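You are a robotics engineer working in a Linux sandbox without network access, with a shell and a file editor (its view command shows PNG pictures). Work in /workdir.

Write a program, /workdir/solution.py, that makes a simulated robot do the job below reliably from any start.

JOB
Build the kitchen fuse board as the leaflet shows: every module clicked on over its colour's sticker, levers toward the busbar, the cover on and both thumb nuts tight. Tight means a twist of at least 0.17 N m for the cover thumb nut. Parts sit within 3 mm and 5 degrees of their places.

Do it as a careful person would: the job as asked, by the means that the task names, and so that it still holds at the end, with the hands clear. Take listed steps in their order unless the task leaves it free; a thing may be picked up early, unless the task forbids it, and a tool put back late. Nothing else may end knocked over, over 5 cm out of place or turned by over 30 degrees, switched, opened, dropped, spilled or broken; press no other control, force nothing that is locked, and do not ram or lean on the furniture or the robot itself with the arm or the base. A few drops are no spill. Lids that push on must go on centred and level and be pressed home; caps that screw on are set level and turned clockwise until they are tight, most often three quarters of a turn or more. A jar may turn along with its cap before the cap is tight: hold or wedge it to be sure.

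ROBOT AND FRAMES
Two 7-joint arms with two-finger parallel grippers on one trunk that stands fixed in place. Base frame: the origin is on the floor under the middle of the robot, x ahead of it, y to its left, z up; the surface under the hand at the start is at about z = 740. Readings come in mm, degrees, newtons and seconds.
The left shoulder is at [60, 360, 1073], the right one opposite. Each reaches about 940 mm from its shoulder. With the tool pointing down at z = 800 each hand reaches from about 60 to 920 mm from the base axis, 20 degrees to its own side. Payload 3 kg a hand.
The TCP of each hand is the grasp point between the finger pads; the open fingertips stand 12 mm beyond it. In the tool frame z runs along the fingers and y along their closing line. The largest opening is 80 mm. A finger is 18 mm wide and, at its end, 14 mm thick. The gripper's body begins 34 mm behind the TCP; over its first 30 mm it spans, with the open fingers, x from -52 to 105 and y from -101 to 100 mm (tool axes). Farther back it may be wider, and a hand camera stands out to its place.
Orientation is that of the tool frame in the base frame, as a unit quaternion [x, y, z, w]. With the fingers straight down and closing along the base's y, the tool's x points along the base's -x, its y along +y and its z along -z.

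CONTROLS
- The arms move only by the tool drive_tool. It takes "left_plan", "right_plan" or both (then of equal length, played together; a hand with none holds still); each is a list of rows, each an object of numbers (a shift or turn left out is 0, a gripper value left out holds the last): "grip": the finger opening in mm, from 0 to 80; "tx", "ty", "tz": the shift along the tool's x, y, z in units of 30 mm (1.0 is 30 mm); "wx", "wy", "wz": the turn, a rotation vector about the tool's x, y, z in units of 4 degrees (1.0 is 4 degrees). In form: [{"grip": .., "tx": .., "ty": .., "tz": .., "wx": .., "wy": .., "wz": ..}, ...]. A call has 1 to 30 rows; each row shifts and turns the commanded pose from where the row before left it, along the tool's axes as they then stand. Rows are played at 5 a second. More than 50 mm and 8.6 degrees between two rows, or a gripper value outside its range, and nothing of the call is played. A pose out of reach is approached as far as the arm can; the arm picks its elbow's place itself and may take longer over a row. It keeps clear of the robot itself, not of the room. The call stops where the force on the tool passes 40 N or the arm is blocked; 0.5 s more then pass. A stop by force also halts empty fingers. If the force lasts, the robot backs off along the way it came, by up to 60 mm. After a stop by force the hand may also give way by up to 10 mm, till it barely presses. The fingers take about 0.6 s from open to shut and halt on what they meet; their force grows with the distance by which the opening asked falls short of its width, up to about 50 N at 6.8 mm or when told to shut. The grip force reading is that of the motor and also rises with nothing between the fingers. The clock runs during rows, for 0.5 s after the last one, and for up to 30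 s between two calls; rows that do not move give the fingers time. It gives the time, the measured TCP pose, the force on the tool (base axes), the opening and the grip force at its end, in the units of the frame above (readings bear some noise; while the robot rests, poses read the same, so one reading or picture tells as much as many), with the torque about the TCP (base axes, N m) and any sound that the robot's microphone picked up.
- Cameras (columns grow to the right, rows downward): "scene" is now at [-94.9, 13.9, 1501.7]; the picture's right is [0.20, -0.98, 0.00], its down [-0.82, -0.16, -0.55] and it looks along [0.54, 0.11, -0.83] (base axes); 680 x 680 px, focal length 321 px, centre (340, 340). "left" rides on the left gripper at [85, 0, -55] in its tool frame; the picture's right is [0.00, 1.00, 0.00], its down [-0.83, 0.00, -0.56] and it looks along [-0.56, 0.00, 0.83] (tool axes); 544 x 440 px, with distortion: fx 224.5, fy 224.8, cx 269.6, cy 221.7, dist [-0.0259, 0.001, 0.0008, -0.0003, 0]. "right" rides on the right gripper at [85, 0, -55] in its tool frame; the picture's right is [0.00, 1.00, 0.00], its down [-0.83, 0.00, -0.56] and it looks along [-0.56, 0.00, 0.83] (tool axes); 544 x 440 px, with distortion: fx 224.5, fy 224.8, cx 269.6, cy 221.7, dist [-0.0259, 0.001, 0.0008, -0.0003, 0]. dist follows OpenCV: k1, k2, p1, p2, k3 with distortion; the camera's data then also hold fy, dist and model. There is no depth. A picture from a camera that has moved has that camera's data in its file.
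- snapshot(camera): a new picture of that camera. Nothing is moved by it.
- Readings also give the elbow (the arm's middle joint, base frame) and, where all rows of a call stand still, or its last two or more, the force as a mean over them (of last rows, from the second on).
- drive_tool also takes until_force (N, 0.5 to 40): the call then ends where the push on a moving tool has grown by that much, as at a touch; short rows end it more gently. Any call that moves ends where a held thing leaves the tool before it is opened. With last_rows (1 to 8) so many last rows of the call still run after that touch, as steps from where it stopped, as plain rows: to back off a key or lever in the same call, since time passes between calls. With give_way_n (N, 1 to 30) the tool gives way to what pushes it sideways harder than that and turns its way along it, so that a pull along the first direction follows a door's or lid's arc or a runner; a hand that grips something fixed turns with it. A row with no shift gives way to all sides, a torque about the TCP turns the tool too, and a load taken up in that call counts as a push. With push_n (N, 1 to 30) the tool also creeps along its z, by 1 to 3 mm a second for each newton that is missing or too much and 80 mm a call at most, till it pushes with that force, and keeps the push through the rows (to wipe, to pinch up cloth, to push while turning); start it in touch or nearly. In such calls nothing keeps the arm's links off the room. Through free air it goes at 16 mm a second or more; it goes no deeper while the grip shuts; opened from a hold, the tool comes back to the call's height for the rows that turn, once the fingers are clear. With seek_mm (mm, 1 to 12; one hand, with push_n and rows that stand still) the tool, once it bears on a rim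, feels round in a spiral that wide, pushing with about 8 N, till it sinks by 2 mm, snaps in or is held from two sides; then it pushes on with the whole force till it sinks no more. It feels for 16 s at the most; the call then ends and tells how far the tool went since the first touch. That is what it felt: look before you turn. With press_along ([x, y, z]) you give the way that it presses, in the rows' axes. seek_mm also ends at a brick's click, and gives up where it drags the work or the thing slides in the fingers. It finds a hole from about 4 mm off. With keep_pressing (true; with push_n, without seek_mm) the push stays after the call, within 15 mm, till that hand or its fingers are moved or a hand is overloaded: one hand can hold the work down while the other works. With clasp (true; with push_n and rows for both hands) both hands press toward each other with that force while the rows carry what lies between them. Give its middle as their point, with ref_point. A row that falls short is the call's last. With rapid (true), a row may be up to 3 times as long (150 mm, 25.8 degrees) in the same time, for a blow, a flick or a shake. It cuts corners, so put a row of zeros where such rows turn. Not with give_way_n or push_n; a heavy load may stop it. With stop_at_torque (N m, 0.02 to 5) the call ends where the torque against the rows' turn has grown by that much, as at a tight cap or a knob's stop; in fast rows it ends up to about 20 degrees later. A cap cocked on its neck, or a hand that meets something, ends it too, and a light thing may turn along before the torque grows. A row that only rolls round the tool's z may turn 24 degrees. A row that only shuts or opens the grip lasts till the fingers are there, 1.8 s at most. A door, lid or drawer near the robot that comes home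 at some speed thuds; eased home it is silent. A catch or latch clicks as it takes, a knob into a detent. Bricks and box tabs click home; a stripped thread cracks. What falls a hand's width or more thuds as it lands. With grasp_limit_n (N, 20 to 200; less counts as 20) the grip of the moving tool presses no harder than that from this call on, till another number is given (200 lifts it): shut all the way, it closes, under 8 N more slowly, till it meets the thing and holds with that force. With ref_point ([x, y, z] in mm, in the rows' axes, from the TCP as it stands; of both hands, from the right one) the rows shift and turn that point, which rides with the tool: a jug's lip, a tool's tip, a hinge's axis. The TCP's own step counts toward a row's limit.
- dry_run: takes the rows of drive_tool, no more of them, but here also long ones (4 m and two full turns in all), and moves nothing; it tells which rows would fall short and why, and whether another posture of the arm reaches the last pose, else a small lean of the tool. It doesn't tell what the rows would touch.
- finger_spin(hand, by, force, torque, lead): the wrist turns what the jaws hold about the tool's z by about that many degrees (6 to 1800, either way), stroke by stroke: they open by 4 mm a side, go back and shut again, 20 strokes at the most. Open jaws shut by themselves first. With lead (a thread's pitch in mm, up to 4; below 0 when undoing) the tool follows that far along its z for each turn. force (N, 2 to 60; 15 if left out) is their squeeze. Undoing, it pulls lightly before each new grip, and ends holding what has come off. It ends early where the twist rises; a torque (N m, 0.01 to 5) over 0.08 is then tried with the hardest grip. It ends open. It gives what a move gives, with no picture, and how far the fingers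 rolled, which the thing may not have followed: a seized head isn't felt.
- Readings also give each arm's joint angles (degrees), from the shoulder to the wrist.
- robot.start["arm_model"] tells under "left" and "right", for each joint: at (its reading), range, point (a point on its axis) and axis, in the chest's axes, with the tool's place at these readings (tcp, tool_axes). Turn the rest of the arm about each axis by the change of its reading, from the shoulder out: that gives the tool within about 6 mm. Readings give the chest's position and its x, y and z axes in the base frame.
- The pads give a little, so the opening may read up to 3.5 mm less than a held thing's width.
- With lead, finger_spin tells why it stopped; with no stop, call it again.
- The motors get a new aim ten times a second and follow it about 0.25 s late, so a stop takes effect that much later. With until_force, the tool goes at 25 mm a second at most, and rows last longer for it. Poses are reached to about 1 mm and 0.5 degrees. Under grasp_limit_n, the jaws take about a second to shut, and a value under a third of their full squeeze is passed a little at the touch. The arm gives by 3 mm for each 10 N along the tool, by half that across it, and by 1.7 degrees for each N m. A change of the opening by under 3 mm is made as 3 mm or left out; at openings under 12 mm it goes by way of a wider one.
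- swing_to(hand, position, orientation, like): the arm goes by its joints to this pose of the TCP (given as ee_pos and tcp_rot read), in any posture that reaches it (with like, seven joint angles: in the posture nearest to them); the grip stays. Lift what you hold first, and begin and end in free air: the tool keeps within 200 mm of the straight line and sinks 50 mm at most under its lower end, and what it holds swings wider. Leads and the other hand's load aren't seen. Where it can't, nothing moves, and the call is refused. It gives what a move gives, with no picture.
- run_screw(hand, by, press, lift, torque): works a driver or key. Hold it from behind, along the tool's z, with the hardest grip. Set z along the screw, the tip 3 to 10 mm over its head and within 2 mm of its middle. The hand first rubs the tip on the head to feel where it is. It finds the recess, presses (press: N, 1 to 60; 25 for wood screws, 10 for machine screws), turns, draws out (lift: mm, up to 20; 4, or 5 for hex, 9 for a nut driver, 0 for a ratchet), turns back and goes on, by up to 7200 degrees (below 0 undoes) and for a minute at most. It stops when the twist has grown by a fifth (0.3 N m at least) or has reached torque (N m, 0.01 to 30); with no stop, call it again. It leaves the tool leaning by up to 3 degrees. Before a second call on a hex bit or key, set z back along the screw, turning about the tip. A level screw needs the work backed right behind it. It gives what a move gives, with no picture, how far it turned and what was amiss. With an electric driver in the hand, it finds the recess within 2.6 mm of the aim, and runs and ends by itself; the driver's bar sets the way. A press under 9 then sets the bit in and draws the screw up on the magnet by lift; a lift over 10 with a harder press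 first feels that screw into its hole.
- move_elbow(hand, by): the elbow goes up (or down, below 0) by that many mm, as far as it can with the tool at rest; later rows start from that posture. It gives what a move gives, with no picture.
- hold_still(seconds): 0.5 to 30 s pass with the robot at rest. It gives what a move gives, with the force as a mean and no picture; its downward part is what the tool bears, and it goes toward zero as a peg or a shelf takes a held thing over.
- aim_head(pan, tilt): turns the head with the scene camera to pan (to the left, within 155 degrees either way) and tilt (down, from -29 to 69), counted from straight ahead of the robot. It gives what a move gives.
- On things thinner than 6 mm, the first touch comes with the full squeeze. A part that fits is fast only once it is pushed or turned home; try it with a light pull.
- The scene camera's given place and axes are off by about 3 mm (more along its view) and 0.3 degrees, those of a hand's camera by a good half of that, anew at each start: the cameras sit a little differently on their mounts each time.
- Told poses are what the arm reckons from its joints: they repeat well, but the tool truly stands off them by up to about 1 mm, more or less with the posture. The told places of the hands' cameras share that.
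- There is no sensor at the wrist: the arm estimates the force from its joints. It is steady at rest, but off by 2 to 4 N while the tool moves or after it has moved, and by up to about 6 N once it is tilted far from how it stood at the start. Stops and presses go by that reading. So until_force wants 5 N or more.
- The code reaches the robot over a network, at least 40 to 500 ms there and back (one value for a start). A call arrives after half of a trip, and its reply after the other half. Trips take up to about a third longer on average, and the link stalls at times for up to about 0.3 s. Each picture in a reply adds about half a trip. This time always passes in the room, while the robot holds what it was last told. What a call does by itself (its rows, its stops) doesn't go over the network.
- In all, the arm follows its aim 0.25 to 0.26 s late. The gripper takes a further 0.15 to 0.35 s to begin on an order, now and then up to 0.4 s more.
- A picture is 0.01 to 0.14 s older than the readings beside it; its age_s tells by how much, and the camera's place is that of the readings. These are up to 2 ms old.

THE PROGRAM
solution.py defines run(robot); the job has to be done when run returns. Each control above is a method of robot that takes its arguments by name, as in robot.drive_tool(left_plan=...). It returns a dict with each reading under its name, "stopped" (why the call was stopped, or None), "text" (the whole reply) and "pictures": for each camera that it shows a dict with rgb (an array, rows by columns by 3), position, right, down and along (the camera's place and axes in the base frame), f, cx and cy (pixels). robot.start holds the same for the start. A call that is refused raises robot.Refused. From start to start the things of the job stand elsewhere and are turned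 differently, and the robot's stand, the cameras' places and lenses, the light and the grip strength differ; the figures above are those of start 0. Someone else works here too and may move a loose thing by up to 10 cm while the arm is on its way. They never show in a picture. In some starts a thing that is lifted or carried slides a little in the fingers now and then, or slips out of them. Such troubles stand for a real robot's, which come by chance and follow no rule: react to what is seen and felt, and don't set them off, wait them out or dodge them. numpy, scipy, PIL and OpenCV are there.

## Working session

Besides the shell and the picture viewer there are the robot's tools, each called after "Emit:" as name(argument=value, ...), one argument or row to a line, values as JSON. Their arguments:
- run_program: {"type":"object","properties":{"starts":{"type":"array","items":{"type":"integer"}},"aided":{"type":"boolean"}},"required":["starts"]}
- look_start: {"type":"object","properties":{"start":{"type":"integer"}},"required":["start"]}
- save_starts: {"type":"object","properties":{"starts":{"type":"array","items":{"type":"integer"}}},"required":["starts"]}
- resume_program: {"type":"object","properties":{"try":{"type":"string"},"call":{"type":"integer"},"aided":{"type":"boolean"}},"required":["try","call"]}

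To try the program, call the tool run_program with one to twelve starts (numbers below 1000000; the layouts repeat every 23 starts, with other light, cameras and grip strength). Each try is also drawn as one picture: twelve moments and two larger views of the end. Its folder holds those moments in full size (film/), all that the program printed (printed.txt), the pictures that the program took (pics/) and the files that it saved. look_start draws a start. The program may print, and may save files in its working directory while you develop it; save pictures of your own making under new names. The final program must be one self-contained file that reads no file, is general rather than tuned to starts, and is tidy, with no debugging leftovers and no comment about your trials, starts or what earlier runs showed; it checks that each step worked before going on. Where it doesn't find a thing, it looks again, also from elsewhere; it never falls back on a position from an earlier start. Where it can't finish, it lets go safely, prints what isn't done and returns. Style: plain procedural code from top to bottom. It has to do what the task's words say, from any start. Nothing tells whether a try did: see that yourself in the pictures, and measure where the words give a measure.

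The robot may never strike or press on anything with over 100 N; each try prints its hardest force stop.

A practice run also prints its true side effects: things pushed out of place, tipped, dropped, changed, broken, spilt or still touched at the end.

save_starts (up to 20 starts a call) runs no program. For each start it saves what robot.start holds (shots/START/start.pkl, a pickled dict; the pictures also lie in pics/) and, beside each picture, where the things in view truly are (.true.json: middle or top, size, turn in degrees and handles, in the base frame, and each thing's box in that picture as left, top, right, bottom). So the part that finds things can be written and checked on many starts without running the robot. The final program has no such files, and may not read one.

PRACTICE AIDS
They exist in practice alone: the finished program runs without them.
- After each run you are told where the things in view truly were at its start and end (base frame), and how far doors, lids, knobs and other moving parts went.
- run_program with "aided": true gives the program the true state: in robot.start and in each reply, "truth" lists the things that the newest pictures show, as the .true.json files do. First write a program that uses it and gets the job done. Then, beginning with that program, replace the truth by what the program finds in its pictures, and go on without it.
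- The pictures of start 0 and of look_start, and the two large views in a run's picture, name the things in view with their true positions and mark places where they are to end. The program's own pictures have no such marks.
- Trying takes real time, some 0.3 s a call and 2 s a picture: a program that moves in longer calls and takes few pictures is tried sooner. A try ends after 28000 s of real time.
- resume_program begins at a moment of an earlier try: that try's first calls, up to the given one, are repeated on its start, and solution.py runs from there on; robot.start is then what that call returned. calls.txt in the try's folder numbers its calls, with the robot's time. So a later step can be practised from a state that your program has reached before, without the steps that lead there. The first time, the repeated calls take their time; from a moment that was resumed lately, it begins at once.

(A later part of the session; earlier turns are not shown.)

```bash
cd /workdir; cat src/60_plan.py src/70_survey.py
```

```text
# ---------------------------------------------------------------- choosing hands and grasps
# A grasp is the tool's pose in the frame of the thing. A site is a block with the axis across which the fingers close.

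def sites(kind):
    if kind.endswith('module'):
        half = MODELS[kind]['boxes'][0, 1, 0]
        return [(block(half, 22.5, (48, 66)), 1), (block(half, 22.5, (20, 66)), 0), (block(half, (-3, 17), (6, 66)), 2)]
    if kind.endswith(' bar'):
        return [(block(7, 27, (0, 22)), 1), (block(7, 12, (0, 22)), 0), (block(4, 20, (0, 32.8)), 2)]
    return {'end stop': [(block(4.5, 24, (6, 38)), 1), (block(4.5, 12, (6, 38)), 0), (block(4.5, 8, (6, 38)), 2)],
            'grommet': [(block(6, 15, (0, 23)), axis) for axis in range(3)],
            'busbar': [(block(about(-1, 11), (-3.65, 12.25), (18, 27)), 1), (block(10, 3.75, (0, 27)), 2)],
            'nut': [(block(12, 3, (3, 16)), 0)],
            'cover': [*((block(9, span, (16, 28)), 1) for span in ((23, 80), (-80, -23))),
                      *((block(span, 9, (16, 28)), 0) for span in ((99.6, 125), (-125, -99.6)))]}[kind]


def tools_at(site, yaw, pitch, least):
    """Tool poses that bring the least area of the pads onto the site and miss the table, each with its worth, the best first."""
    pad = np.stack(np.meshgrid(np.arange(-8.0, 9, 2), [0], np.arange(-4.5, 11, 2)), -1).reshape(-1, 3)
    middle, found = hand_pose((*site.mean(0)[:2], site[1, 2]), yaw, pitch), []
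    lowest = max(2.3 - over_table(middle, finger_boxes(0)), 3 - over_table(middle, body_boxes()))
    for offset in range(-10, 17 if pitch > 40 else 11, 2):
        for rise in (-8, -4.5, -1.5, 1.5, 3.5, 5.5, 8):
            tool = middle.copy()
            tool[:3, 3] += offset * np.cos(np.radians(yaw)), offset * np.sin(np.radians(yaw)), rise
            touch = apply(tool, pad)
            area = 4.0 * ((touch > site[0]) & (touch < site[1])).all(1).sum()
            if area >= least and rise > lowest:
                found.append((10 * min(1, area / 130) ** 0.5 - 0.2 * abs(offset) - 0.05 * abs(rise) - 0.05 * abs(pitch), tool))
    return sorted(found, key=lambda entry: -entry[0])


def misses(tool, width, own):
    """Whether the open hand gets down to that pose past the table and the points of the thing itself."""
    fingers = finger_boxes(width + 5)
    return (over_table(tool, fingers) > 2.3 and over_table(tool, body_boxes()) > 3 and -46 < yaw_pitch(tool)[1] < 61
            and clearance(tool, np.concatenate([fingers, body_boxes()]), own, 1.5) == 1.5)


def own_grasps(kind, turn):
    """For a thing resting that way: groups of like grasps that miss the table and the thing itself, the best first."""
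    key = MODELS[kind]['boxes'].tobytes(), turn
    if key not in GRASPS:
        pose = raised(resting(kind, turn), JOB['table'])
        own, least, GRASPS[key] = top_points({'kind': kind, 'pose': pose}), 130 if kind == 'cover' else 28, []
        for number, ((box, _), axis) in enumerate(sites(kind)):
            site, width = np.sort(apply(pose, box), 0), box[1, axis] - box[0, axis]
            heading = np.degrees(np.arctan2(-pose[0, axis], pose[1, axis]))
            for yaw in (heading, heading + 180) if abs(pose[2, axis]) < 0.5 else ():
                for pitch in UPRIGHT_PITCHES if turn in UPRIGHT else LYING_PITCHES:
                    group = [{'worth': worth - number, 'grasp': np.linalg.inv(pose) @ tool, 'width': width, 'site': number}
                             for worth, tool in tools_at(site, yaw, pitch, least) if misses(tool, width, own)]
                    for spin in (0, 30, 60, 90, 120, 150) if kind == 'nut' and turn in UPRIGHT else (0,):
                        GRASPS[key] += [[dict(hold, grasp=flat(0, 0, 0, spin) @ hold['grasp']) for hold in group]] if group else []
    return GRASPS[key]


def tool_at(pose, hold):
    """The tool's pose where it takes a thing at that pose. With a skew, the shutting fingers turn the thing."""
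    tool = pose @ hold['grasp']
    return flat(*tool[:3, 3], hold['skew']) @ frame(-tool[:3, 3]) @ tool if 'skew' in hold else tool


def levelled(thing, hold):
    """The hold with a level closing line, which takes a leaning thing by two of its edges."""
    tool = thing['pose'] @ hold['grasp']
    drop = hold['width'] / 2 * abs(tool[2, 1])
    return dict(hold, grasp=np.linalg.inv(thing['pose']) @ raised(hand_pose(tool[:3, 3], *yaw_pitch(tool)), -drop), worth=hold['worth'] - 3, slant=drop)


def ways_to_take(thing):
    """Groups of grasps for the thing as it rests or leans."""
    if not rests_flat(thing):
        own, groups = top_points(thing), [group for turn in turns_near(thing)[:3] for group in own_grasps(thing['kind'], turn)]
        groups += [[levelled(thing, hold) for hold in group] for group in groups if 0.1 < abs((thing['pose'] @ group[0]['grasp'])[2, 1]) < 0.5]
        return [[hold for hold in group if misses(thing['pose'] @ hold['grasp'], hold['width'] + hold.get('slant', 0) / 2, own)] for group in groups]
    groups = own_grasps(thing['kind'], turn_of(thing))
    far = min(stretch(hand, hand_pose(centre_of(thing), 0)) for hand in SIDE) > STRETCH + 40
    return groups + [[dict(hold, skew=skew, worth=hold['worth'] - 4) for hold in group]
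                     for skew in ((15, -15) if far else ()) for group in groups if group[0]['site'] == 0 and group[0]['width'] < 55]


def reach(hand, tools, points):
    """For each tool pose the degrees that the arm has to spare there and just above; below 0 where it cannot go."""
    joints, spare = inverse(hand, np.concatenate([tools, raised(tools, 90)]))
    spare = spare.reshape(2, -1).min(0)
    wrists = tools[:, :2, 3] - 300 * tools[:, :2, 2]
    apart = np.hypot(wrists[:, 0] - SHOULDER[0], wrists[:, 1] + SIDE[hand] * SHOULDER[1]) > 225
    apart &= SIDE[hand] * wrists[:, 1] > -SHOULDER[1] - 0.5 * (wrists[:, 0] - 300)
    return np.array([s if free and s > 2 and arm_clearance(hand, q, points) > 4 else -1 for q, s, free in zip(joints, spare, apart)])


def opening_for(tool, width, points):
    """The finger opening that leaves most room on both sides of the fingers, and that room."""
    best = 0, 0
    for slack in (7, 4.5, 3):
        room = min(slack, hand_clearance(tool, width + 2 * slack, points))
        best = max(best, (room, width + 2 * slack))
        if room == slack:
            break
    return best


def on_rail(kind):
    return kind.endswith('module') or kind == 'end stop'


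def outward(seat):
    """The way along the rail that leads away from what is on it already."""
    return -1 if seat[0, 3] < RAIL[0][1] else 1


def aside(kind, seat, gap):
    """The seat, moved along the rail away from the neighbour that is on it already."""
    if kind == 'end stop':
        gap = 1.0 if seat[0, 3] > 0 else -0.4
    return frame((gap * (on_rail(kind) and kind != 'red module'), 0, 0)) @ seat


def seat_room(kind, seat, hold, points):
    """The clearance of the hand where it brings the thing into the case and where it lets go. A leaning hand needs more."""
    before, after = (raised(JOB['case']['pose'] @ aside(kind, seat, gap), LET_GO.get(kind, 0)) @ hold['grasp'] for gap in (GAP, 0))
    pitch = abs(yaw_pitch(after)[1])
    if abs(after[2, 1]) > 0.3 or pitch > (1 if kind in ('nut', 'cover') else 38):
        return 0
    room = min(hand_clearance(tool, hold['width'] + slack, points) for tool, slack in ((before, 0), (after, 0), (after, RELEASE)))
    return room if room >= 1.5 or pitch < 10 else 0


def best_of(group, rate):
    """The grasp of a group with the highest worth once rate (0 to 6, or None) is added."""
    best = None
    for hold in group:
        if best and hold['worth'] + 6 <= best['worth']:
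            break
        rated = rate(hold)
        if rated and (not best or rated['worth'] > best['worth']):
            best = rated
    return best


def around(points, centre, extra):
    """Those of the points that a hand at the centre may meet."""
    return points[np.hypot(*(points[:, :2] - centre[:2]).T) < 175 + extra]


def takeable(thing, hold, points):
    tool = tool_at(thing['pose'], hold)
    short = STRETCH - min(stretch(hand, tool) for hand in SIDE)
    room, gap = opening_for(tool, hold['width'] + 10 * ('skew' in hold) + hold.get('slant', 0) / 2, points) if short > 0 else (0, 0)
    return dict(hold, gap=gap, worth=hold['worth'] + 0.6 * min(room, 5) + 0.3 * min(short - 15, 0)) if room >= 1.5 else None


def failures(hand, tool):
    """How often in this step a move has failed that began with about that pose of that hand."""
    return sum(other == hand and np.linalg.norm(tool[:3, 3] - pose[:3, 3]) < 20 and np.trace(tool[:3, :3].T @ pose[:3, :3]) > 2.9
               for other, pose in JOB['failed'])


def with_hands(thing, holds, points):
    """The holds once for each hand that reaches both the thing and the hold's goal, if it has one."""
    options, tools = [], np.array([tool_at(thing['pose'], hold) for hold in holds])
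    for hand in SIDE if holds else ():
        spare, failed = reach(hand, tools, points), [failures(hand, tool) for tool in tools]
        if 'goal' in holds[0]:
            spare = np.minimum(spare, reach(hand, np.array([hold['goal'] @ hold['grasp'] for hold in holds]), points))
        options += [dict(hold, hand=hand, worth=hold['worth'] + 0.15 * min(s, 25) + 0.5 * (hand == JOB['hand']) - 3 * count)
                    for hold, s, count in zip(holds, spare, failed) if s > 0 and count < 2]
    return sorted(options, key=lambda option: -option['worth'])


def direct_plan(thing, task):
    """One grasp that takes the thing and puts it into the case."""
    if turn_of(thing) not in UPRIGHT or not rests_flat(thing):
        return None
    holds, rooms, points = [], task['rooms'], task['points']
    for seat in task['seats']:
        there, here = (around(points, centre, MODELS[thing['kind']]['radius']) for centre in ((JOB['case']['pose'] @ seat)[:3, 3], centre_of(thing)))

        def rate(hold):
            key = id(seat), id(hold)
            if key not in rooms:
                rooms[key] = seat_room(thing['kind'], seat, hold, there)
            hold = rooms[key] and takeable(thing, hold, here)
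            return hold and dict(hold, seat=seat, goal=JOB['case']['pose'] @ seat, worth=hold['worth'] + 1.2 * min(rooms[key], 2.5))
        holds += [best_of(group, rate) for group in own_grasps(thing['kind'], UPRIGHT[0]) if group[0]['site'] == 0]
    options = with_hands(thing, [hold for hold in holds if hold], points)
    return options[0] if options else None


def set_downs(thing, turns, points):
    """Ways to take the thing and stand it on an open place, turned one of those ways; the best first."""
    kind, goals = thing['kind'], []
    spots, groups = free_spots(points, MODELS[kind]['radius'] * (0.7 if kind == 'cover' else 1)), ways_to_take(thing)
    for turn in turns:
        rest = raised(resting(kind, turn), JOB['table'])

        def rate(hold):
            tool = rest @ hold['grasp']
            spare = min(over_table(tool, finger_boxes(0)) + 2, over_table(tool, body_boxes()))
            if abs(tool[2, 1]) < (0.5 if 'slant' in hold else 0.1) and spare > 3.5 and -46 < yaw_pitch(tool)[1] < 61:
                hold = takeable(thing, hold, points)
                return hold and dict(hold, worth=hold['worth'] + 0.3 * min(spare, 10))
            return None
        holds = [best_of(group, rate) for group in groups]
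        for hold in with_hands(thing, [hold for hold in holds if hold], points)[:5]:
            places = [(flat(x, y, 0, yaw) @ rest, room) for x, y, room in spots for yaw in range(0, 360, 30)]
            if places:
                spare = inverse(hold['hand'], np.array([place for place, _ in places]) @ hold['grasp'])[1]
                goals += [dict(hold, goal=place, worth=hold['worth'] + 0.15 * min(s, 30) + 0.04 * room
                               - 0.012 * np.linalg.norm(place[:2, 3] - (480, SIDE[hold['hand']] * 200)))
                          for (place, room), s in zip(places, spare) if s > 5]
    offered = []
    for option in sorted(goals, key=lambda goal: -goal['worth'])[:600]:
        tool, place = option['goal'] @ option['grasp'], option['goal']
        if (not any(np.linalg.norm(place[:3, 3] - other[:3, 3]) < 90 and np.trace(place[:3, :3].T @ other[:3, :3]) > 2.5 for other in offered)
                and hand_clearance(tool, option['gap'], points) >= 7 and clearance(place, MODELS[kind]['boxes'], points) >= 12
                and reach(option['hand'], tool[None], points)[0] > 0):
            offered.append(place)
            yield option


def plan(thing, task, moves):
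    """The first of so many moves that bring the thing into the case, or None."""
    if moves == 1:
        return direct_plan(thing, task)
    turns = UPRIGHT if moves == 2 else [turn for turn in SIDES + ENDS if turn == turn_of(thing) or turn_of(thing) not in SIDES]
    for _, option in zip(range(12 if moves == 2 else 6), set_downs(thing, turns, task['points'])):
        if plan(dict(thing, pose=option['goal']), task, moves - 1):
            return option
    return None


def shortest_plan(things, seats, without=()):
    """One of the things and the first move of its shortest way into the case, or None."""
    tasks = [{'seats': seats, 'points': obstacles(others_than(thing, *without)), 'rooms': {}} for thing in things]
    for moves in (1, 2, 3):
        options = [(thing, plan(thing, task, moves)) for thing, task in zip(things, tasks)]
        options = [entry for entry in options if entry[1]]
        if options:
            return max(options, key=lambda entry: entry[1]['worth'])
    return None


def clearing_plan(thing, seats):
    """A part that keeps the hand from the thing or its seat, and the move that stands it aside, or None."""
    places = np.array([centre_of(thing)[:2], (JOB['case']['pose'] @ seats[0])[:2, 3]])

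    def distance(other):
        return np.linalg.norm(top_points(other)[:, None, :2] - places, axis=2).min()
    near = sorted((other for other in others_than(thing, JOB['case']) if distance(other) < 120), key=lambda other: distance(other) - top_of(other))
    count = next((count for count in range(1, len(near) + 1) if shortest_plan([thing], seats, near[:count])), 0)
    for other in near[:count][::-1]:
        for option in set_downs(other, dict.fromkeys(UPRIGHT + [turn_of(other)]), obstacles(others_than(other))):
            if distance(dict(other, pose=option['goal'])) > 130:
                return other, option
    return None


def fetching_plan(thing, seats):
    """The thing and any move that brings it out into the open, or None."""
    options = set_downs(thing, turns_near(thing)[:1 if rests_flat(thing) else 3], obstacles(others_than(thing)))
    return next(((thing, option) for option in options), None)


def next_move(kind, seats):
    """A thing and a move that helps to get one of that kind into its seat, or None. At need the arm passes closer by."""
    things = [thing for thing in JOB['things'] if thing['kind'] == kind]
    for leeway in (0, 12):
        JOB['leeway'] = leeway
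        detours = (detour(thing, seats) for detour in (clearing_plan, fetching_plan) for thing in things)
        choice = shortest_plan(things, seats) or next(filter(None, detours), None)
        if choice:
            break
    JOB['leeway'] = 0
    return choice


def steps():
    """The leaflet's order: each kind with the poses, in the case, that it may take there."""
    order = [('grommet', x, 78.5, 7, 90) for x in (-52, 0, 52)]
    order += [('busbar', *BUSBAR, 3, 0), ('neutral bar', *SOCKETS['neutral bar'], 3, 90), ('earth bar', *SOCKETS['earth bar'], 3, 90)]
    order += [(colour + ' module', x, 0, 6, 0) for colour, x, _ in RAIL]
    order += [('end stop', x, 0, 6, 0) for x in (-104, 104)] + [('cover', 0, 0, 30, 0)] + [('nut', x, y, 58, 0) for x, y in STUDS]
    return [(kind, [flat(x, y, z, yaw + turn) for turn in (range(0, 360, 45) if kind == 'nut' else (0, 180) if kind in TWO_WAY else (0,))])
            for kind, x, y, z, yaw in order]

# ---------------------------------------------------------------- looking round and getting about

def look(hand):
    picture = JOB['robot'].snapshot(camera=hand)['pictures'][hand]
    log_look(picture, hand)  #dev
    return make_view(picture, hand, JOB['reply'][hand + '_ee_pos'], opening(hand))


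def standing():
    """All known things but the one in the hand."""
    return others_than(JOB['load']) if JOB['load'] else JOB['things']


def way_is_clear(hand, start, end, points):
    """Whether hand, arm and load miss everything while the joints go from start to end."""
    joints, load = np.linspace(start, end, int(abs(end - start).max() / 4) + 2), JOB['load']
    for angles, tool in zip(joints, raised(forward(hand, joints)[0], -10)):
        if load:
            pose, boxes = tool @ np.linalg.inv(load['grasp']), MODELS[load['kind']]['boxes']
            if over_table(pose, boxes) < 12 or clearance(pose, boxes, points) < 12:
                return False
        if over_table(tool, body_boxes()) < 30 or hand_clearance(tool, opening(hand), points) < 12 or arm_clearance(hand, angles, points) < 0:
            return False
    return True


def load_gone():
    return bool(JOB['load']) and abs(opening(JOB['hand']) - JOB['load']['opening']) > 2.5


def rise(hand, goal, least):
    """Goes up until the way to above the goal is clear; gives the pose there and its joint angles."""
    points, lifts = obstacles(standing()), np.arange(0, 361, 30)
    ends, end_spare = inverse(hand, np.array([raised(goal, lift) for lift in lifts]))
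    for _ in range(4):
        here = tool_now(hand)
        starts, start_spare = inverse(hand, np.array([raised(here, lift) for lift in lifts]))
        starts[0], start_spare[0] = joints_now(hand), 1
        pairs = sorted(((a, b) for a in np.flatnonzero(start_spare > 0) for b in np.flatnonzero(end_spare > 0)), key=sum)
        clear = (pair for pair in pairs if lifts[pair[1]] >= least and way_is_clear(hand, starts[pair[0]], ends[pair[1]], points))
        first, last = next(clear, pairs[-1] if pairs else (0, 0))
        note('travel', hand, goal[:3, 3], np.round(yaw_pitch(goal)), 'lifts', lifts[first], lifts[last], 'HIGHEST' if not pairs or (first, last) == pairs[-1] else '')  #dev
        if first == 0 or not move(hand, raised(here, lifts[first])):
            break
    return raised(goal, lifts[last]), ends[last]


def travel(hand, goal):
    """Up, across, and down to the goal, on a higher way if one is barred; True if the tool got there."""
    for retry in range(3):
        above, joints = rise(hand, goal, 60 * retry)
        if not load_gone() and swing(hand, above, joints, straight=retry == 1):
            return move(hand, goal)
        if load_gone():
            break
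        move(hand, raised(tool_now(hand), 60))
    return False


def park(hand):
    goal = hand_pose((PARK[0], SIDE[hand] * PARK[1], PARK[2]), 0)
    if np.linalg.norm(tool_now(hand)[:3, 3] - goal[:3, 3]) > 30:
        travel(hand, goal)


def use(hand):
    """Gets the other arm out of the way."""
    park('left' if hand == 'right' else 'right')
    JOB['hand'] = hand


def survey_poses(x, y, yaw, pitch):
    """Each survey looks from slightly different places."""
    x, y = x + 20 * np.cos(2.4 * JOB['surveys']) - 20, y + 45 * np.sin(2.4 * JOB['surveys'])
    return {hand: hand_pose((x, y - 400 * (hand == 'right'), SURVEY_HEIGHT), yaw, pitch) for hand in SIDE}


def survey_pictures():
    """Pictures of the whole table from both hands."""
    if JOB['surveys']:
        for hand in sorted(SIDE, key=lambda hand: hand != JOB['hand']):
            travel(hand, survey_poses(*SURVEY[0])[hand])
    else:
        move_both({hand: raised(tool_now(hand), max(0, SURVEY_HEIGHT - tool_now(hand)[2, 3])) for hand in SIDE})
    call('drive_tool', left_plan=[{'grip': 80.0}], right_plan=[{'grip': 80.0}])
    views = []
    for station in SURVEY:
        move_both(survey_poses(*station))
        views += [look(hand) for hand in SIDE]
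    JOB['surveys'] += 1
    return views


def close_pictures(place):
    """Pictures from low over that place, from as many sides as an arm gets to."""
    points, centre = obstacles(JOB['things']), np.append(place[:2], JOB['table'] + 65)
    tools = np.array([hand_pose(centre, yaw, pitch) @ frame((0, 0, -130)) for yaw in range(0, 360, 30) for pitch in (0, 25, -25, 45)])
    roomy = np.array([hand_clearance(raised(tool, -10), 80, points) >= 12 for tool in tools])
    usable = {hand: tools[roomy & (reach(hand, tools, points) > 8)] for hand in SIDE}
    hand = max(SIDE, key=lambda hand: len(usable[hand]))
    if not len(usable[hand]):
        return []
    eyes = (usable[hand] @ JOB['mounts'][hand])[:, :3, 3] - centre
    wishes = [apply(flat(0, 0, 0, 45 * k), [(-140, 0, 130) if k % 2 else (-80, 0, 180)]) for k in range(8)]
    chosen = dict.fromkeys(np.linalg.norm(eyes - wish, axis=1).argmin() for wish in wishes)
    use(hand)
    set_grip(hand, 80)
    return [look(hand) for index in chosen if travel(hand, usable[hand][index])]


def learn_cameras(views):
    for hand in SIDE:
        own = [view for view in views if view['hand'] == hand]
        JOB['mounts'][hand] = frame(np.median([calibrate(view) for view in own], 0)) @ JOB['mounts'][hand]
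        for view in own:
            view['camera'] = view['tool'] @ JOB['mounts'][hand]
        balance(hand, views)


def survey(doubted=None):
    """Finds the case, the parts that are still to go in, and all else that is in the way. Looks again if one is missing."""
    kinds = ['case'] + [kind for kind, _ in JOB['to do']]
    close = close_pictures(centre_of(doubted)) if doubted else []
    for _ in range(2):
        views = survey_pictures() + close
        if not JOB['tints']:
            learn_cameras(views)
        volume = colour_volume(views, *AREA)
        JOB['over table'] = table_outline(volume)
        trusted = [thing for thing in JOB['things'] if thing is not doubted]
        if close:
            trusted += fallen(doubted['kind'], centre_of(doubted), close, [thing for thing in trusted if thing['merit'] > SURE_MERIT])
        found = search(volume, views, kinds, trusted)
        JOB['things'] = [dict(thing, number=number) for number, thing in enumerate(found)]
        JOB['case'] = next((thing for thing in JOB['things'] if thing['kind'] == 'case'), None)
        JOB['strangers'] = strangers(views, found, JOB['over table'])
        log_survey(views)  #dev
        if sum(thing['merit'] > SURE_MERIT for thing in found) == len(kinds):
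            break
    JOB.setdefault('fixtures', JOB['strangers'])
```

```bash
cd /workdir; cat src/80_handle.py src/85_insert.py
```

```text
# ---------------------------------------------------------------- taking, carrying and setting down

def seen_again(thing, view, doubt):
    """Finds the thing within doubt (mm) of its place; gives its pose as the view shows it, or None."""
    around, shifts = nearby(centre_of(thing), others_than(thing), 200), np.arange(-doubt, doubt + 0.1)
    starts = likely_poses(thing, view, around, np.eye(3), (shifts, shifts, [0], [0], [0], shifts[::2]), 2)
    tilt = 0.1 if rests_flat(thing) else 0.7
    fits = [fit(dict(thing, pose=pose), [view], np.array([2, 2, 0.5, tilt, tilt, 4]), around) for pose in [thing['pose'], *starts]]
    merits = [fitted['sharpness'] * (0.2 + 0.8 * colour_match(fitted, [view], around)) for fitted in fits]
    fitted = fits[np.argmax(merits * np.r_[1.1, np.ones(len(starts))])]
    log_fit('seen', view, thing, fitted, around, merits)  #dev
    if max(merits) < 0.1:
        return None
    thing['pose'] = level(fitted) if rests_flat(thing) else fitted['pose']
    return fitted['pose']


def take(thing, option):
    """Looks at the thing from close by and grips it; True if it is in the hand."""
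    hand = option['hand']
    use(hand)
    set_grip(hand, option['gap'])
    if not travel(hand, raised(tool_at(thing['pose'], option), 90)) or seen_again(thing, look(hand), 8) is None:
        return False
    seen = seen_again(thing, look(hand), 2) if move(hand, raised(tool_at(thing['pose'], option), 28)) else None
    goal = None if seen is None else tool_at(seen, option)
    if goal is not None and settle(hand, raised(goal, 22), 1) and lower(hand, goal, 0, 9) < 1.5 and settle(hand, goal):
        set_grip(hand, 0)
        x, _, z = (np.linalg.inv(goal) @ tool_now(hand))[:3, 3]
        note('gripped', opening(hand), 'of', option['width'], 'off', (np.linalg.inv(goal) @ tool_now(hand))[:3, 3])  #dev
        if abs(opening(hand) - option['width'] + 0.75) < 2.75 + option.get('slant', 0) / 2:
            grasp = option['grasp'] @ frame((x, 0, z))
            JOB['load'] = dict(thing, pose=tool_now(hand) @ np.linalg.inv(grasp), grasp=grasp, width=option['width'], opening=opening(hand))
            return True
        set_grip(hand, option['gap'])
    move(hand, raised(tool_now(hand), 60))
    return False


def held():
    """The load where the hand has it now."""
    return dict(JOB['load'], pose=tool_now(JOB['hand']) @ np.linalg.inv(JOB['load']['grasp']))


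def see_load(view, refine):
    """Finds the load between the fingers. Unless it is to be refined, its pose is changed only after a slide."""
    load, axes = JOB['load'], view['tool'][:3, :3]
    start = dict(load, pose=view['tool'] @ np.linalg.inv(load['grasp']))
    around, small = nearby(centre_of(start), standing(), 100), load['kind'] in ('grommet', 'nut')
    if showing_edges(view, start, around).sum() < 0.6 * showing_edges(view, start, []).sum():
        return
    freedom = np.array([1.5, 0.4, 1.5, 2 if load['kind'] == 'cover' else 0.3, 0.3 if small else 0.6, 0.3])
    spans = (np.arange(-9, 9.1), [0], np.arange(-3, 15.1), [0], [0] if small else np.arange(-10, 10.1, 2), [0])
    tries = [(start['pose'], freedom * [0.7, 1, 0.7, 1, 0.3, 0.5]), *((pose, freedom) for pose in likely_poses(start, view, around, axes, spans, 3))]
    fits = [fit(dict(start, pose=pose), [view], free, around, blurs=(1.5, 1, 1, 0.7, 0.7), axes=axes) for pose, free in tries]
    merits = [fitted['sharpness'] * min(fitted['samples'], fits[0]['samples']) for fitted in fits]
    best = np.argmax(merits * np.r_[1.15, np.ones(len(fits) - 1)])
    log_fit('load', view, start, fits[best], around, [fitted['sharpness'] for fitted in fits])  #dev
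    if refine or best:
        load['grasp'] = np.linalg.inv(fits[best]['pose']) @ view['tool']


def let_go(gap):
    """Opens the fingers and notes where the load is left."""
    for thing in JOB['things']:
        if thing['number'] == JOB['load']['number']:
            thing['pose'] = level(held())
            JOB['left last'] = dict(thing)
    set_grip(JOB['hand'], gap)
    JOB['load'] = None


def set_down(place, gap):
    """Stands the load at that pose on the table; True if it got there."""
    hand = JOB['hand']
    if not travel(hand, raised(place @ JOB['load']['grasp'], 30)) or load_gone():
        return False
    see_load(look(hand), True)
    goal = place @ JOB['load']['grasp']
    move(hand, raised(goal, 12))
    lower(hand, goal, -4)
    note('set down at %.1f' % (tool_now(hand) - goal)[2, 3], 'over table %.1f %.1f' % (over_table(tool_now(hand), finger_boxes(opening(hand))), over_table(tool_now(hand), body_boxes())))  #dev
    if load_gone():
        return False
    let_go(gap)
    move(hand, raised(tool_now(hand), 40))
    return True


def put_back(gap):
    """Empties the hand: what it still holds goes back where it came from, or else to an open place."""
    hand, load = JOB['hand'], JOB['load']
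    spots = free_spots(obstacles(standing()), MODELS[load['kind']]['radius'])[:4]
    set_grip(hand, 0)
    note('put back', opening(hand))  #dev
    for x, y in [centre_of(load)[:2], *(spot[:2] for spot in spots)]:
        load['opening'] = opening(hand)
        if load['opening'] < 2.5 or set_down(frame((*((x, y) - centre_of(load)[:2]), 0)) @ load['pose'], gap):
            break
    else:
        lower(hand, raised(tool_now(hand), JOB['table'] - tool_now(hand)[2, 3]), 12)
    if JOB['load']:
        let_go(gap)
    move(hand, raised(tool_now(hand), 40))

# ---------------------------------------------------------------- putting things into the case

def see_case(view, hiding):
    """Corrects the case's pose from the view, in which that thing hides a part of it; False if the case is not there."""
    case = JOB['case']
    around = [hiding, *nearby(centre_of(case), others_than(case, hiding), 200)]
    fitted = fit(case, [view], np.array([3, 3, 0.8, 0.15, 0.15, 2]), around, blurs=(4, 3, 2, 1.5, 1, 0.7, 0.7))
    log_fit('case', view, case, fitted, around, [])  #dev
    if fitted['sharpness'] < 0.27:
        return False
    case['pose'], JOB['case as seen'] = level(fitted), fitted['pose']
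    return True


def sight(refine):
    """Looks at load and case together; False if one of them is gone."""
    if load_gone():
        return False
    view = look(JOB['hand'])
    see_load(view, refine)
    return see_case(view, held())


def tool_for(pose):
    """The tool's pose that brings the load to that pose in the case."""
    return JOB['case as seen'] @ pose @ JOB['load']['grasp']


def bring_over(seat):
    """Brings the load by sight to just above where it begins to enter its seat, on a way that keeps off its neighbours."""
    hand, kind = JOB['hand'], JOB['load']['kind']
    place, least, height = aside(kind, seat, 3), ENTRY.get(kind, 6) + 4, HOVER - 3
    wide = frame((2 * outward(seat), 2.5, 0)) @ place if on_rail(kind) else place
    JOB['case as seen'] = JOB['case']['pose']
    if not travel(hand, tool_for(raised(wide, HOVER))):
        return False
    for _ in range(3):
        if not sight(True) or not settle(hand, tool_for(raised(wide, height)), 1):
            break
        height = lower(hand, tool_for(wide), least, 9)
        if height < least + 2:
            return sight(False) and settle(hand, tool_for(raised(place, least)), 0.4)
        note('blocked', height)  #dev
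        height += 15
        move(hand, raised(tool_now(hand), 15))
    return False


def enter_rail(seat):
    """Lets the load down astride the rail, feeling for it if need be; True if it got there."""
    hand, kind = JOB['hand'], JOB['load']['kind']
    for shift in (0, 0.8, -0.8, 1.6, -1.6, 2.4, -2.4):
        goal = tool_for(aside(kind, frame((0, shift, 0)) @ seat, 3))
        if shift:
            settle(hand, raised(goal, 9), 0.4)
        height = lower(hand, goal, 1.5)
        rep('lowered %.1f' % shift, goal)  #dev
        if height < 3.5:
            return True
    return False


def click_on(seat):
    """Slides the load along the rail to its place and presses; True once it snaps on."""
    hand, along = JOB['hand'], JOB['case']['pose'][:3, 0]
    for place in (aside(JOB['load']['kind'], seat, GAP), *(frame((outward(seat) * gap, 0, 0)) @ seat for gap in (0, 1.6, -1))):
        shift = along @ (tool_for(place) - tool_now(hand))[:3, 3]
        if 'snap' in JOB['sounds'] or load_gone() or not move(hand, frame(along * shift) @ tool_now(hand), step=1):
            break
        press(hand, PRESS)
        rep('pressed', tool_for(seat))  #dev
    return 'snap' in JOB['sounds']


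def seek(hand, width):
    """Feels round in a spiral for a way down."""
    call('drive_tool', **{hand + '_plan': [{}] * 3}, push_n=9, seek_mm=width, press_along=(-tool_now(hand)[2, :3]).tolist())


def enter_socket(seat):
    """Lets the load down into its seat, feeling for it if need be; True if it went in. A nut has to rest on its thread."""
    hand, kind = JOB['hand'], JOB['load']['kind']
    goal, lowest = tool_for(seat), 1 if kind == 'nut' else LET_GO.get(kind, 0)
    inside = (lowest + ENTRY[kind]) / 2 + 3 * (kind == 'nut')
    if lower(hand, goal, lowest) > inside:
        rep('lowered', goal)  #dev
        seek(hand, 3)
    rep('entered', goal)  #dev
    x, y, height = (tool_now(hand) - goal)[:3, 3]
    return height <= inside and (kind != 'nut' or height > 4 and np.hypot(x, y) < 4)


def hang_cover(seat):
    """Brings the cover down until the finger in its window is just above the modules, from where it is to sink onto the studs."""
    hand, goal = JOB['hand'], tool_for(seat)
    least = MODULE_TOP + 1.5 + FINGERTIP - (seat @ JOB['load']['grasp'])[2, 3]
    settle(hand, raised(goal, max(least, lower(hand, goal, least))), 0.35)
    rep('hung', goal)  #dev
    return not load_gone()


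def poke(hand, point, most):
    """Presses on that point of the case with the shut fingertips; gives the height over it at which they bear."""
    tool = tool_now(hand)
    tip = apply(tool, [(-np.clip(100 * tool[2, 0], -9, 9), 0, FINGERTIP)])[0]
    goal = frame(apply(JOB['case as seen'], [point])[0] - tip) @ tool
    set_grip(hand, 0)
    settle(hand, raised(goal, 25))
    height = lower(hand, goal, -4)
    if height > -3:
        press(hand, most)
    rep('poked from %.1f' % height, goal)  #dev
    height = tool_now(hand)[2, 3] - goal[2, 3]
    move(hand, raised(goal, 40))
    return height


def press_neighbours(seat):
    """Presses on the modules next to the seat until each that was heard to come off has snapped on again."""
    done = [x for colour, x, _ in RAIL if x <= seat[0, 3] or all(kind != colour + ' module' for kind, _ in JOB['to do'])]
    for x in sorted(done, key=lambda x: abs(x - seat[0, 3] + 1))[:3]:
        if JOB['sounds'].count('snap') <= JOB['sounds'].count('pop'):
            poke(JOB['hand'], (x, 12, MODULE_TOP), PRESS)
    return JOB['sounds'].count('snap') > JOB['sounds'].count('pop')


def seen_in_place(thing, seat, fast):
    """Looks at a thing that has been put in, twice if in doubt, and notes where it is. One felt to be fast has the benefit of the doubt."""
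    hand, case = JOB['hand'], JOB['case']
    for _ in range(2):
        view = look(hand)
        see_case(view, dict(thing, pose=case['pose'] @ seat))
        place = JOB['case as seen'] @ seat
        fitted = fit(dict(thing, pose=place), [view], np.full(6, 2.0), [case])
        miss, thing['pose'] = np.linalg.inv(place) @ fitted['pose'], fitted['pose']
        log_fit('after', view, dict(thing, pose=place), fitted, [case], [])  #dev
        note('   seated', miss[:3, 3], rotation_vector(miss))  #dev
        near = (abs(miss[:3, 3]) < (3, 3, 5 if thing['kind'] == 'nut' else 3.5)).all() and np.linalg.norm(rotation_vector(miss)) < 5
        if fitted['samples'] < 20 or near and fitted['sharpness'] > 0.18:
            return True
        move(hand, raised(tool_now(hand), 25))
    return fast and fitted['sharpness'] < 0.4


def cover_on_case(thing, seat):
    """The pose, in the case, at which the cover is seen to lie on it, or None."""
    view, case, shifts = look(JOB['hand']), JOB['case'], np.arange(-15, 15.1, 1.5)
    see_case(view, dict(thing, pose=case['pose'] @ raised(seat, 8)))
    place = JOB['case as seen'] @ seat
    starts = [raised(place, height) for height in (0, 8, 17)]
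    starts += likely_poses(dict(thing, pose=starts[2]), view, [case], case['pose'][:3, :3], (shifts, shifts, [0], [0], [0], shifts / 2), 3)
    fits = [fit(dict(thing, pose=pose), [view], np.array([2, 2, 3, 3, 2, 1]), [case], axes=case['pose'][:3, :3]) for pose in starts]
    fitted = max(fits, key=lambda fitted: fitted['sharpness'])
    log_fit('cover', view, dict(thing, pose=place), fitted, [case], [fitted['sharpness'] for fitted in fits])  #dev
    return np.linalg.inv(JOB['case as seen']) @ fitted['pose'] if fitted['sharpness'] > 0.3 else None


def press_cover(thing, seat, yaw):
    """Bears on the cover at both sides of its window, and slides it into line if it has caught on the modules; True once it is down."""
    hand, bearing_on = JOB['hand'], hand_pose((0, 0, COVER + FINGERTIP), yaw)
    set_grip(hand, 70)
    for _ in range(5):
        lies = cover_on_case(thing, seat) if travel(hand, JOB['case']['pose'] @ raised(seat, 75) @ bearing_on) else None
        if lies is None:
            break
        thing['pose'] = JOB['case']['pose'] @ lies
        note('   cover lies', lies[:3, 3] - seat[:3, 3], rotation_vector(lies))  #dev
        start, goal = (JOB['case as seen'] @ pose @ bearing_on for pose in (flat(*lies[:2, 3], seat[2, 3], rotation_vector(lies)[2]), seat))
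        settle(hand, raised(start, 35))
        height = lower(hand, start, -4, 8)
        rep('bears', goal)  #dev
        if height > 3:
            drive(hand, line(tool_now(hand), raised(goal, height), 0.7), push_n=8)
            rep('slid', goal)  #dev
            seek(hand, 3)
            rep('sought', goal)  #dev
        height = tool_now(hand)[2, 3] - goal[2, 3]
        move(hand, raised(tool_now(hand), 60))
        if abs(height) <= 3:
            return True
    return False


def roll(hand, by, step, **options):
    """Turns the tool clockwise about its own axis."""
    count = min(30, int(abs(by) / step) + 1)
    call('drive_tool', **{hand + '_plan': [{'wz': float(by / count / 4)}] * count}, **options)


def free_stroke(hand, centre):
    """The yaws at which the longest stroke at that place begins and ends."""
    points = around(obstacles(standing()), centre, 60)
    middle = bearing(hand, frame(centre)) + SIDE[hand] * (EASY_LOW[6] + EASY_HIGH[6]) / 2
    yaws = middle + np.arange(120, -121, -10)
    tools = np.array([hand_pose(centre, yaw) for yaw in yaws])
    free = (reach(hand, tools, points) > 0) & [clearance(tool, body_boxes(), points) >= 7 for tool in tools]
    runs = np.split(np.arange(len(yaws)), np.flatnonzero(np.diff(free)) + 1)
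    longest = max(runs, key=lambda run: free[run].sum())
    return yaws[longest[0]], yaws[longest[-1]]


def wind_back(hand, goal):
    """Turns the open fingers back round the nut."""
    roll(hand, -wrap(np.diff([yaw_pitch(pose)[0] for pose in line_to(hand, goal)])).sum(), 20)
    move(hand, goal)


def screw_on(centre, width):
    """Turns the nut down, stroke by stroke, and slowly once it resists; True when four strokes have been halted by its twist."""
    hand, turned, halted, firm = JOB['hand'], 0, False, 0
    first, last = free_stroke(hand, centre)
    note('stroke', first, last)  #dev
    for _ in range(70):
        wind_back(hand, hand_pose(centre, first))
        set_grip(hand, 0)
        gripped, slow, yaw = abs(opening(hand) - width) < 3.5, halted, yaw_pitch(tool_now(hand))[0]
        if gripped and slow:
            roll(hand, 50, 2, stop_at_torque=TWIST + 0.1)
        elif gripped:
            roll(hand, max(first - last, 30), 8, stop_at_torque=TWIST, **({'push_n': 5} if turned < 400 else {}))
        halted, pull = 'torque' in str(JOB['reply']['stopped']), force_now(hand)
        turned += (yaw - yaw_pitch(tool_now(hand))[0] + 20) % 360 - 20
        firm = firm + halted if halted or slow else 0
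        set_grip(hand, width + 2 * RELEASE)
        note('   turned %d' % turned, 'pull', pull - force_now(hand), 'halted', halted, firm)  #dev
        centre = centre + np.append(np.clip(0.08 * (pull - force_now(hand))[:2], -1, 1), 0)
        if firm == 4 or not gripped or turned > 3600:
            break
    return firm == 4


def put_in(seat):
    """Lets the load into its seat and presses it home if it is to snap in; True if that was felt or heard."""
    kind = JOB['load']['kind']
    if on_rail(kind):
        return enter_rail(seat) and click_on(seat)
    if kind == 'cover':
        return hang_cover(seat)
    if not enter_socket(seat):
        return False
    if kind.endswith('bar'):
        press(JOB['hand'], 25 if kind == 'busbar' else PRESS)
        rep('pressed', tool_for(seat))  #dev
    return 'snap' in JOB['sounds'] or not kind.endswith(' bar')


def bring_in(seat):
    """Tries up to three times to get the load into its seat."""
    for _ in range(3):
        if load_gone() or not bring_over(seat):
            break
        if put_in(seat):
            return True
        note('FAILED')  #dev
        move(JOB['hand'], raised(tool_now(JOB['hand']), HOVER))
    return False


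def insert(thing, seat):
    """Puts the load into its seat, lets go, makes it fast and checks it; gives the outcome as carry_out does."""
    hand, kind, load, JOB['sounds'] = JOB['hand'], thing['kind'], JOB['load'], ''
    if not bring_in(seat) and not (kind == 'cover' and load_gone()):
        return 'failed'
    middle = centre_of(held())
    let_go(load['width'] + RELEASE * {'nut': 2, 'cover': 3}.get(kind, 1))
    if kind == 'nut' and not screw_on(np.append(middle[:2], (JOB['case as seen'] @ seat)[2, 3] + NUT + 3), load['width']):
        return 'stuck'
    move(hand, raised(tool_now(hand), 45))
    if kind == 'cover' and not press_cover(thing, seat, yaw_pitch(load['grasp'])[0].round(-1)):
        return 'failed' if rests_flat(thing) else 'stuck'
    if kind == 'grommet':
        height = poke(hand, apply(seat, [(0, 0, GROMMET)])[0], 30)
        set_grip(hand, 40)
        if height > 1.7:  # only its grooved end lets it all the way down
            thing['pose'] = JOB['case']['pose'] @ raised(seat, GROMMET + height) @ frame(turn=TOP[0])
            return 'moved'
    if on_rail(kind) and not press_neighbours(seat):
        return 'stuck'
    loose = kind in ('grommet', 'busbar')
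    if not seen_in_place(thing, seat, not loose):
        return 'moved' if loose else 'stuck'
    JOB['things'] = others_than(thing)
    add_to_case(kind, seat)
    return 'seated'
```

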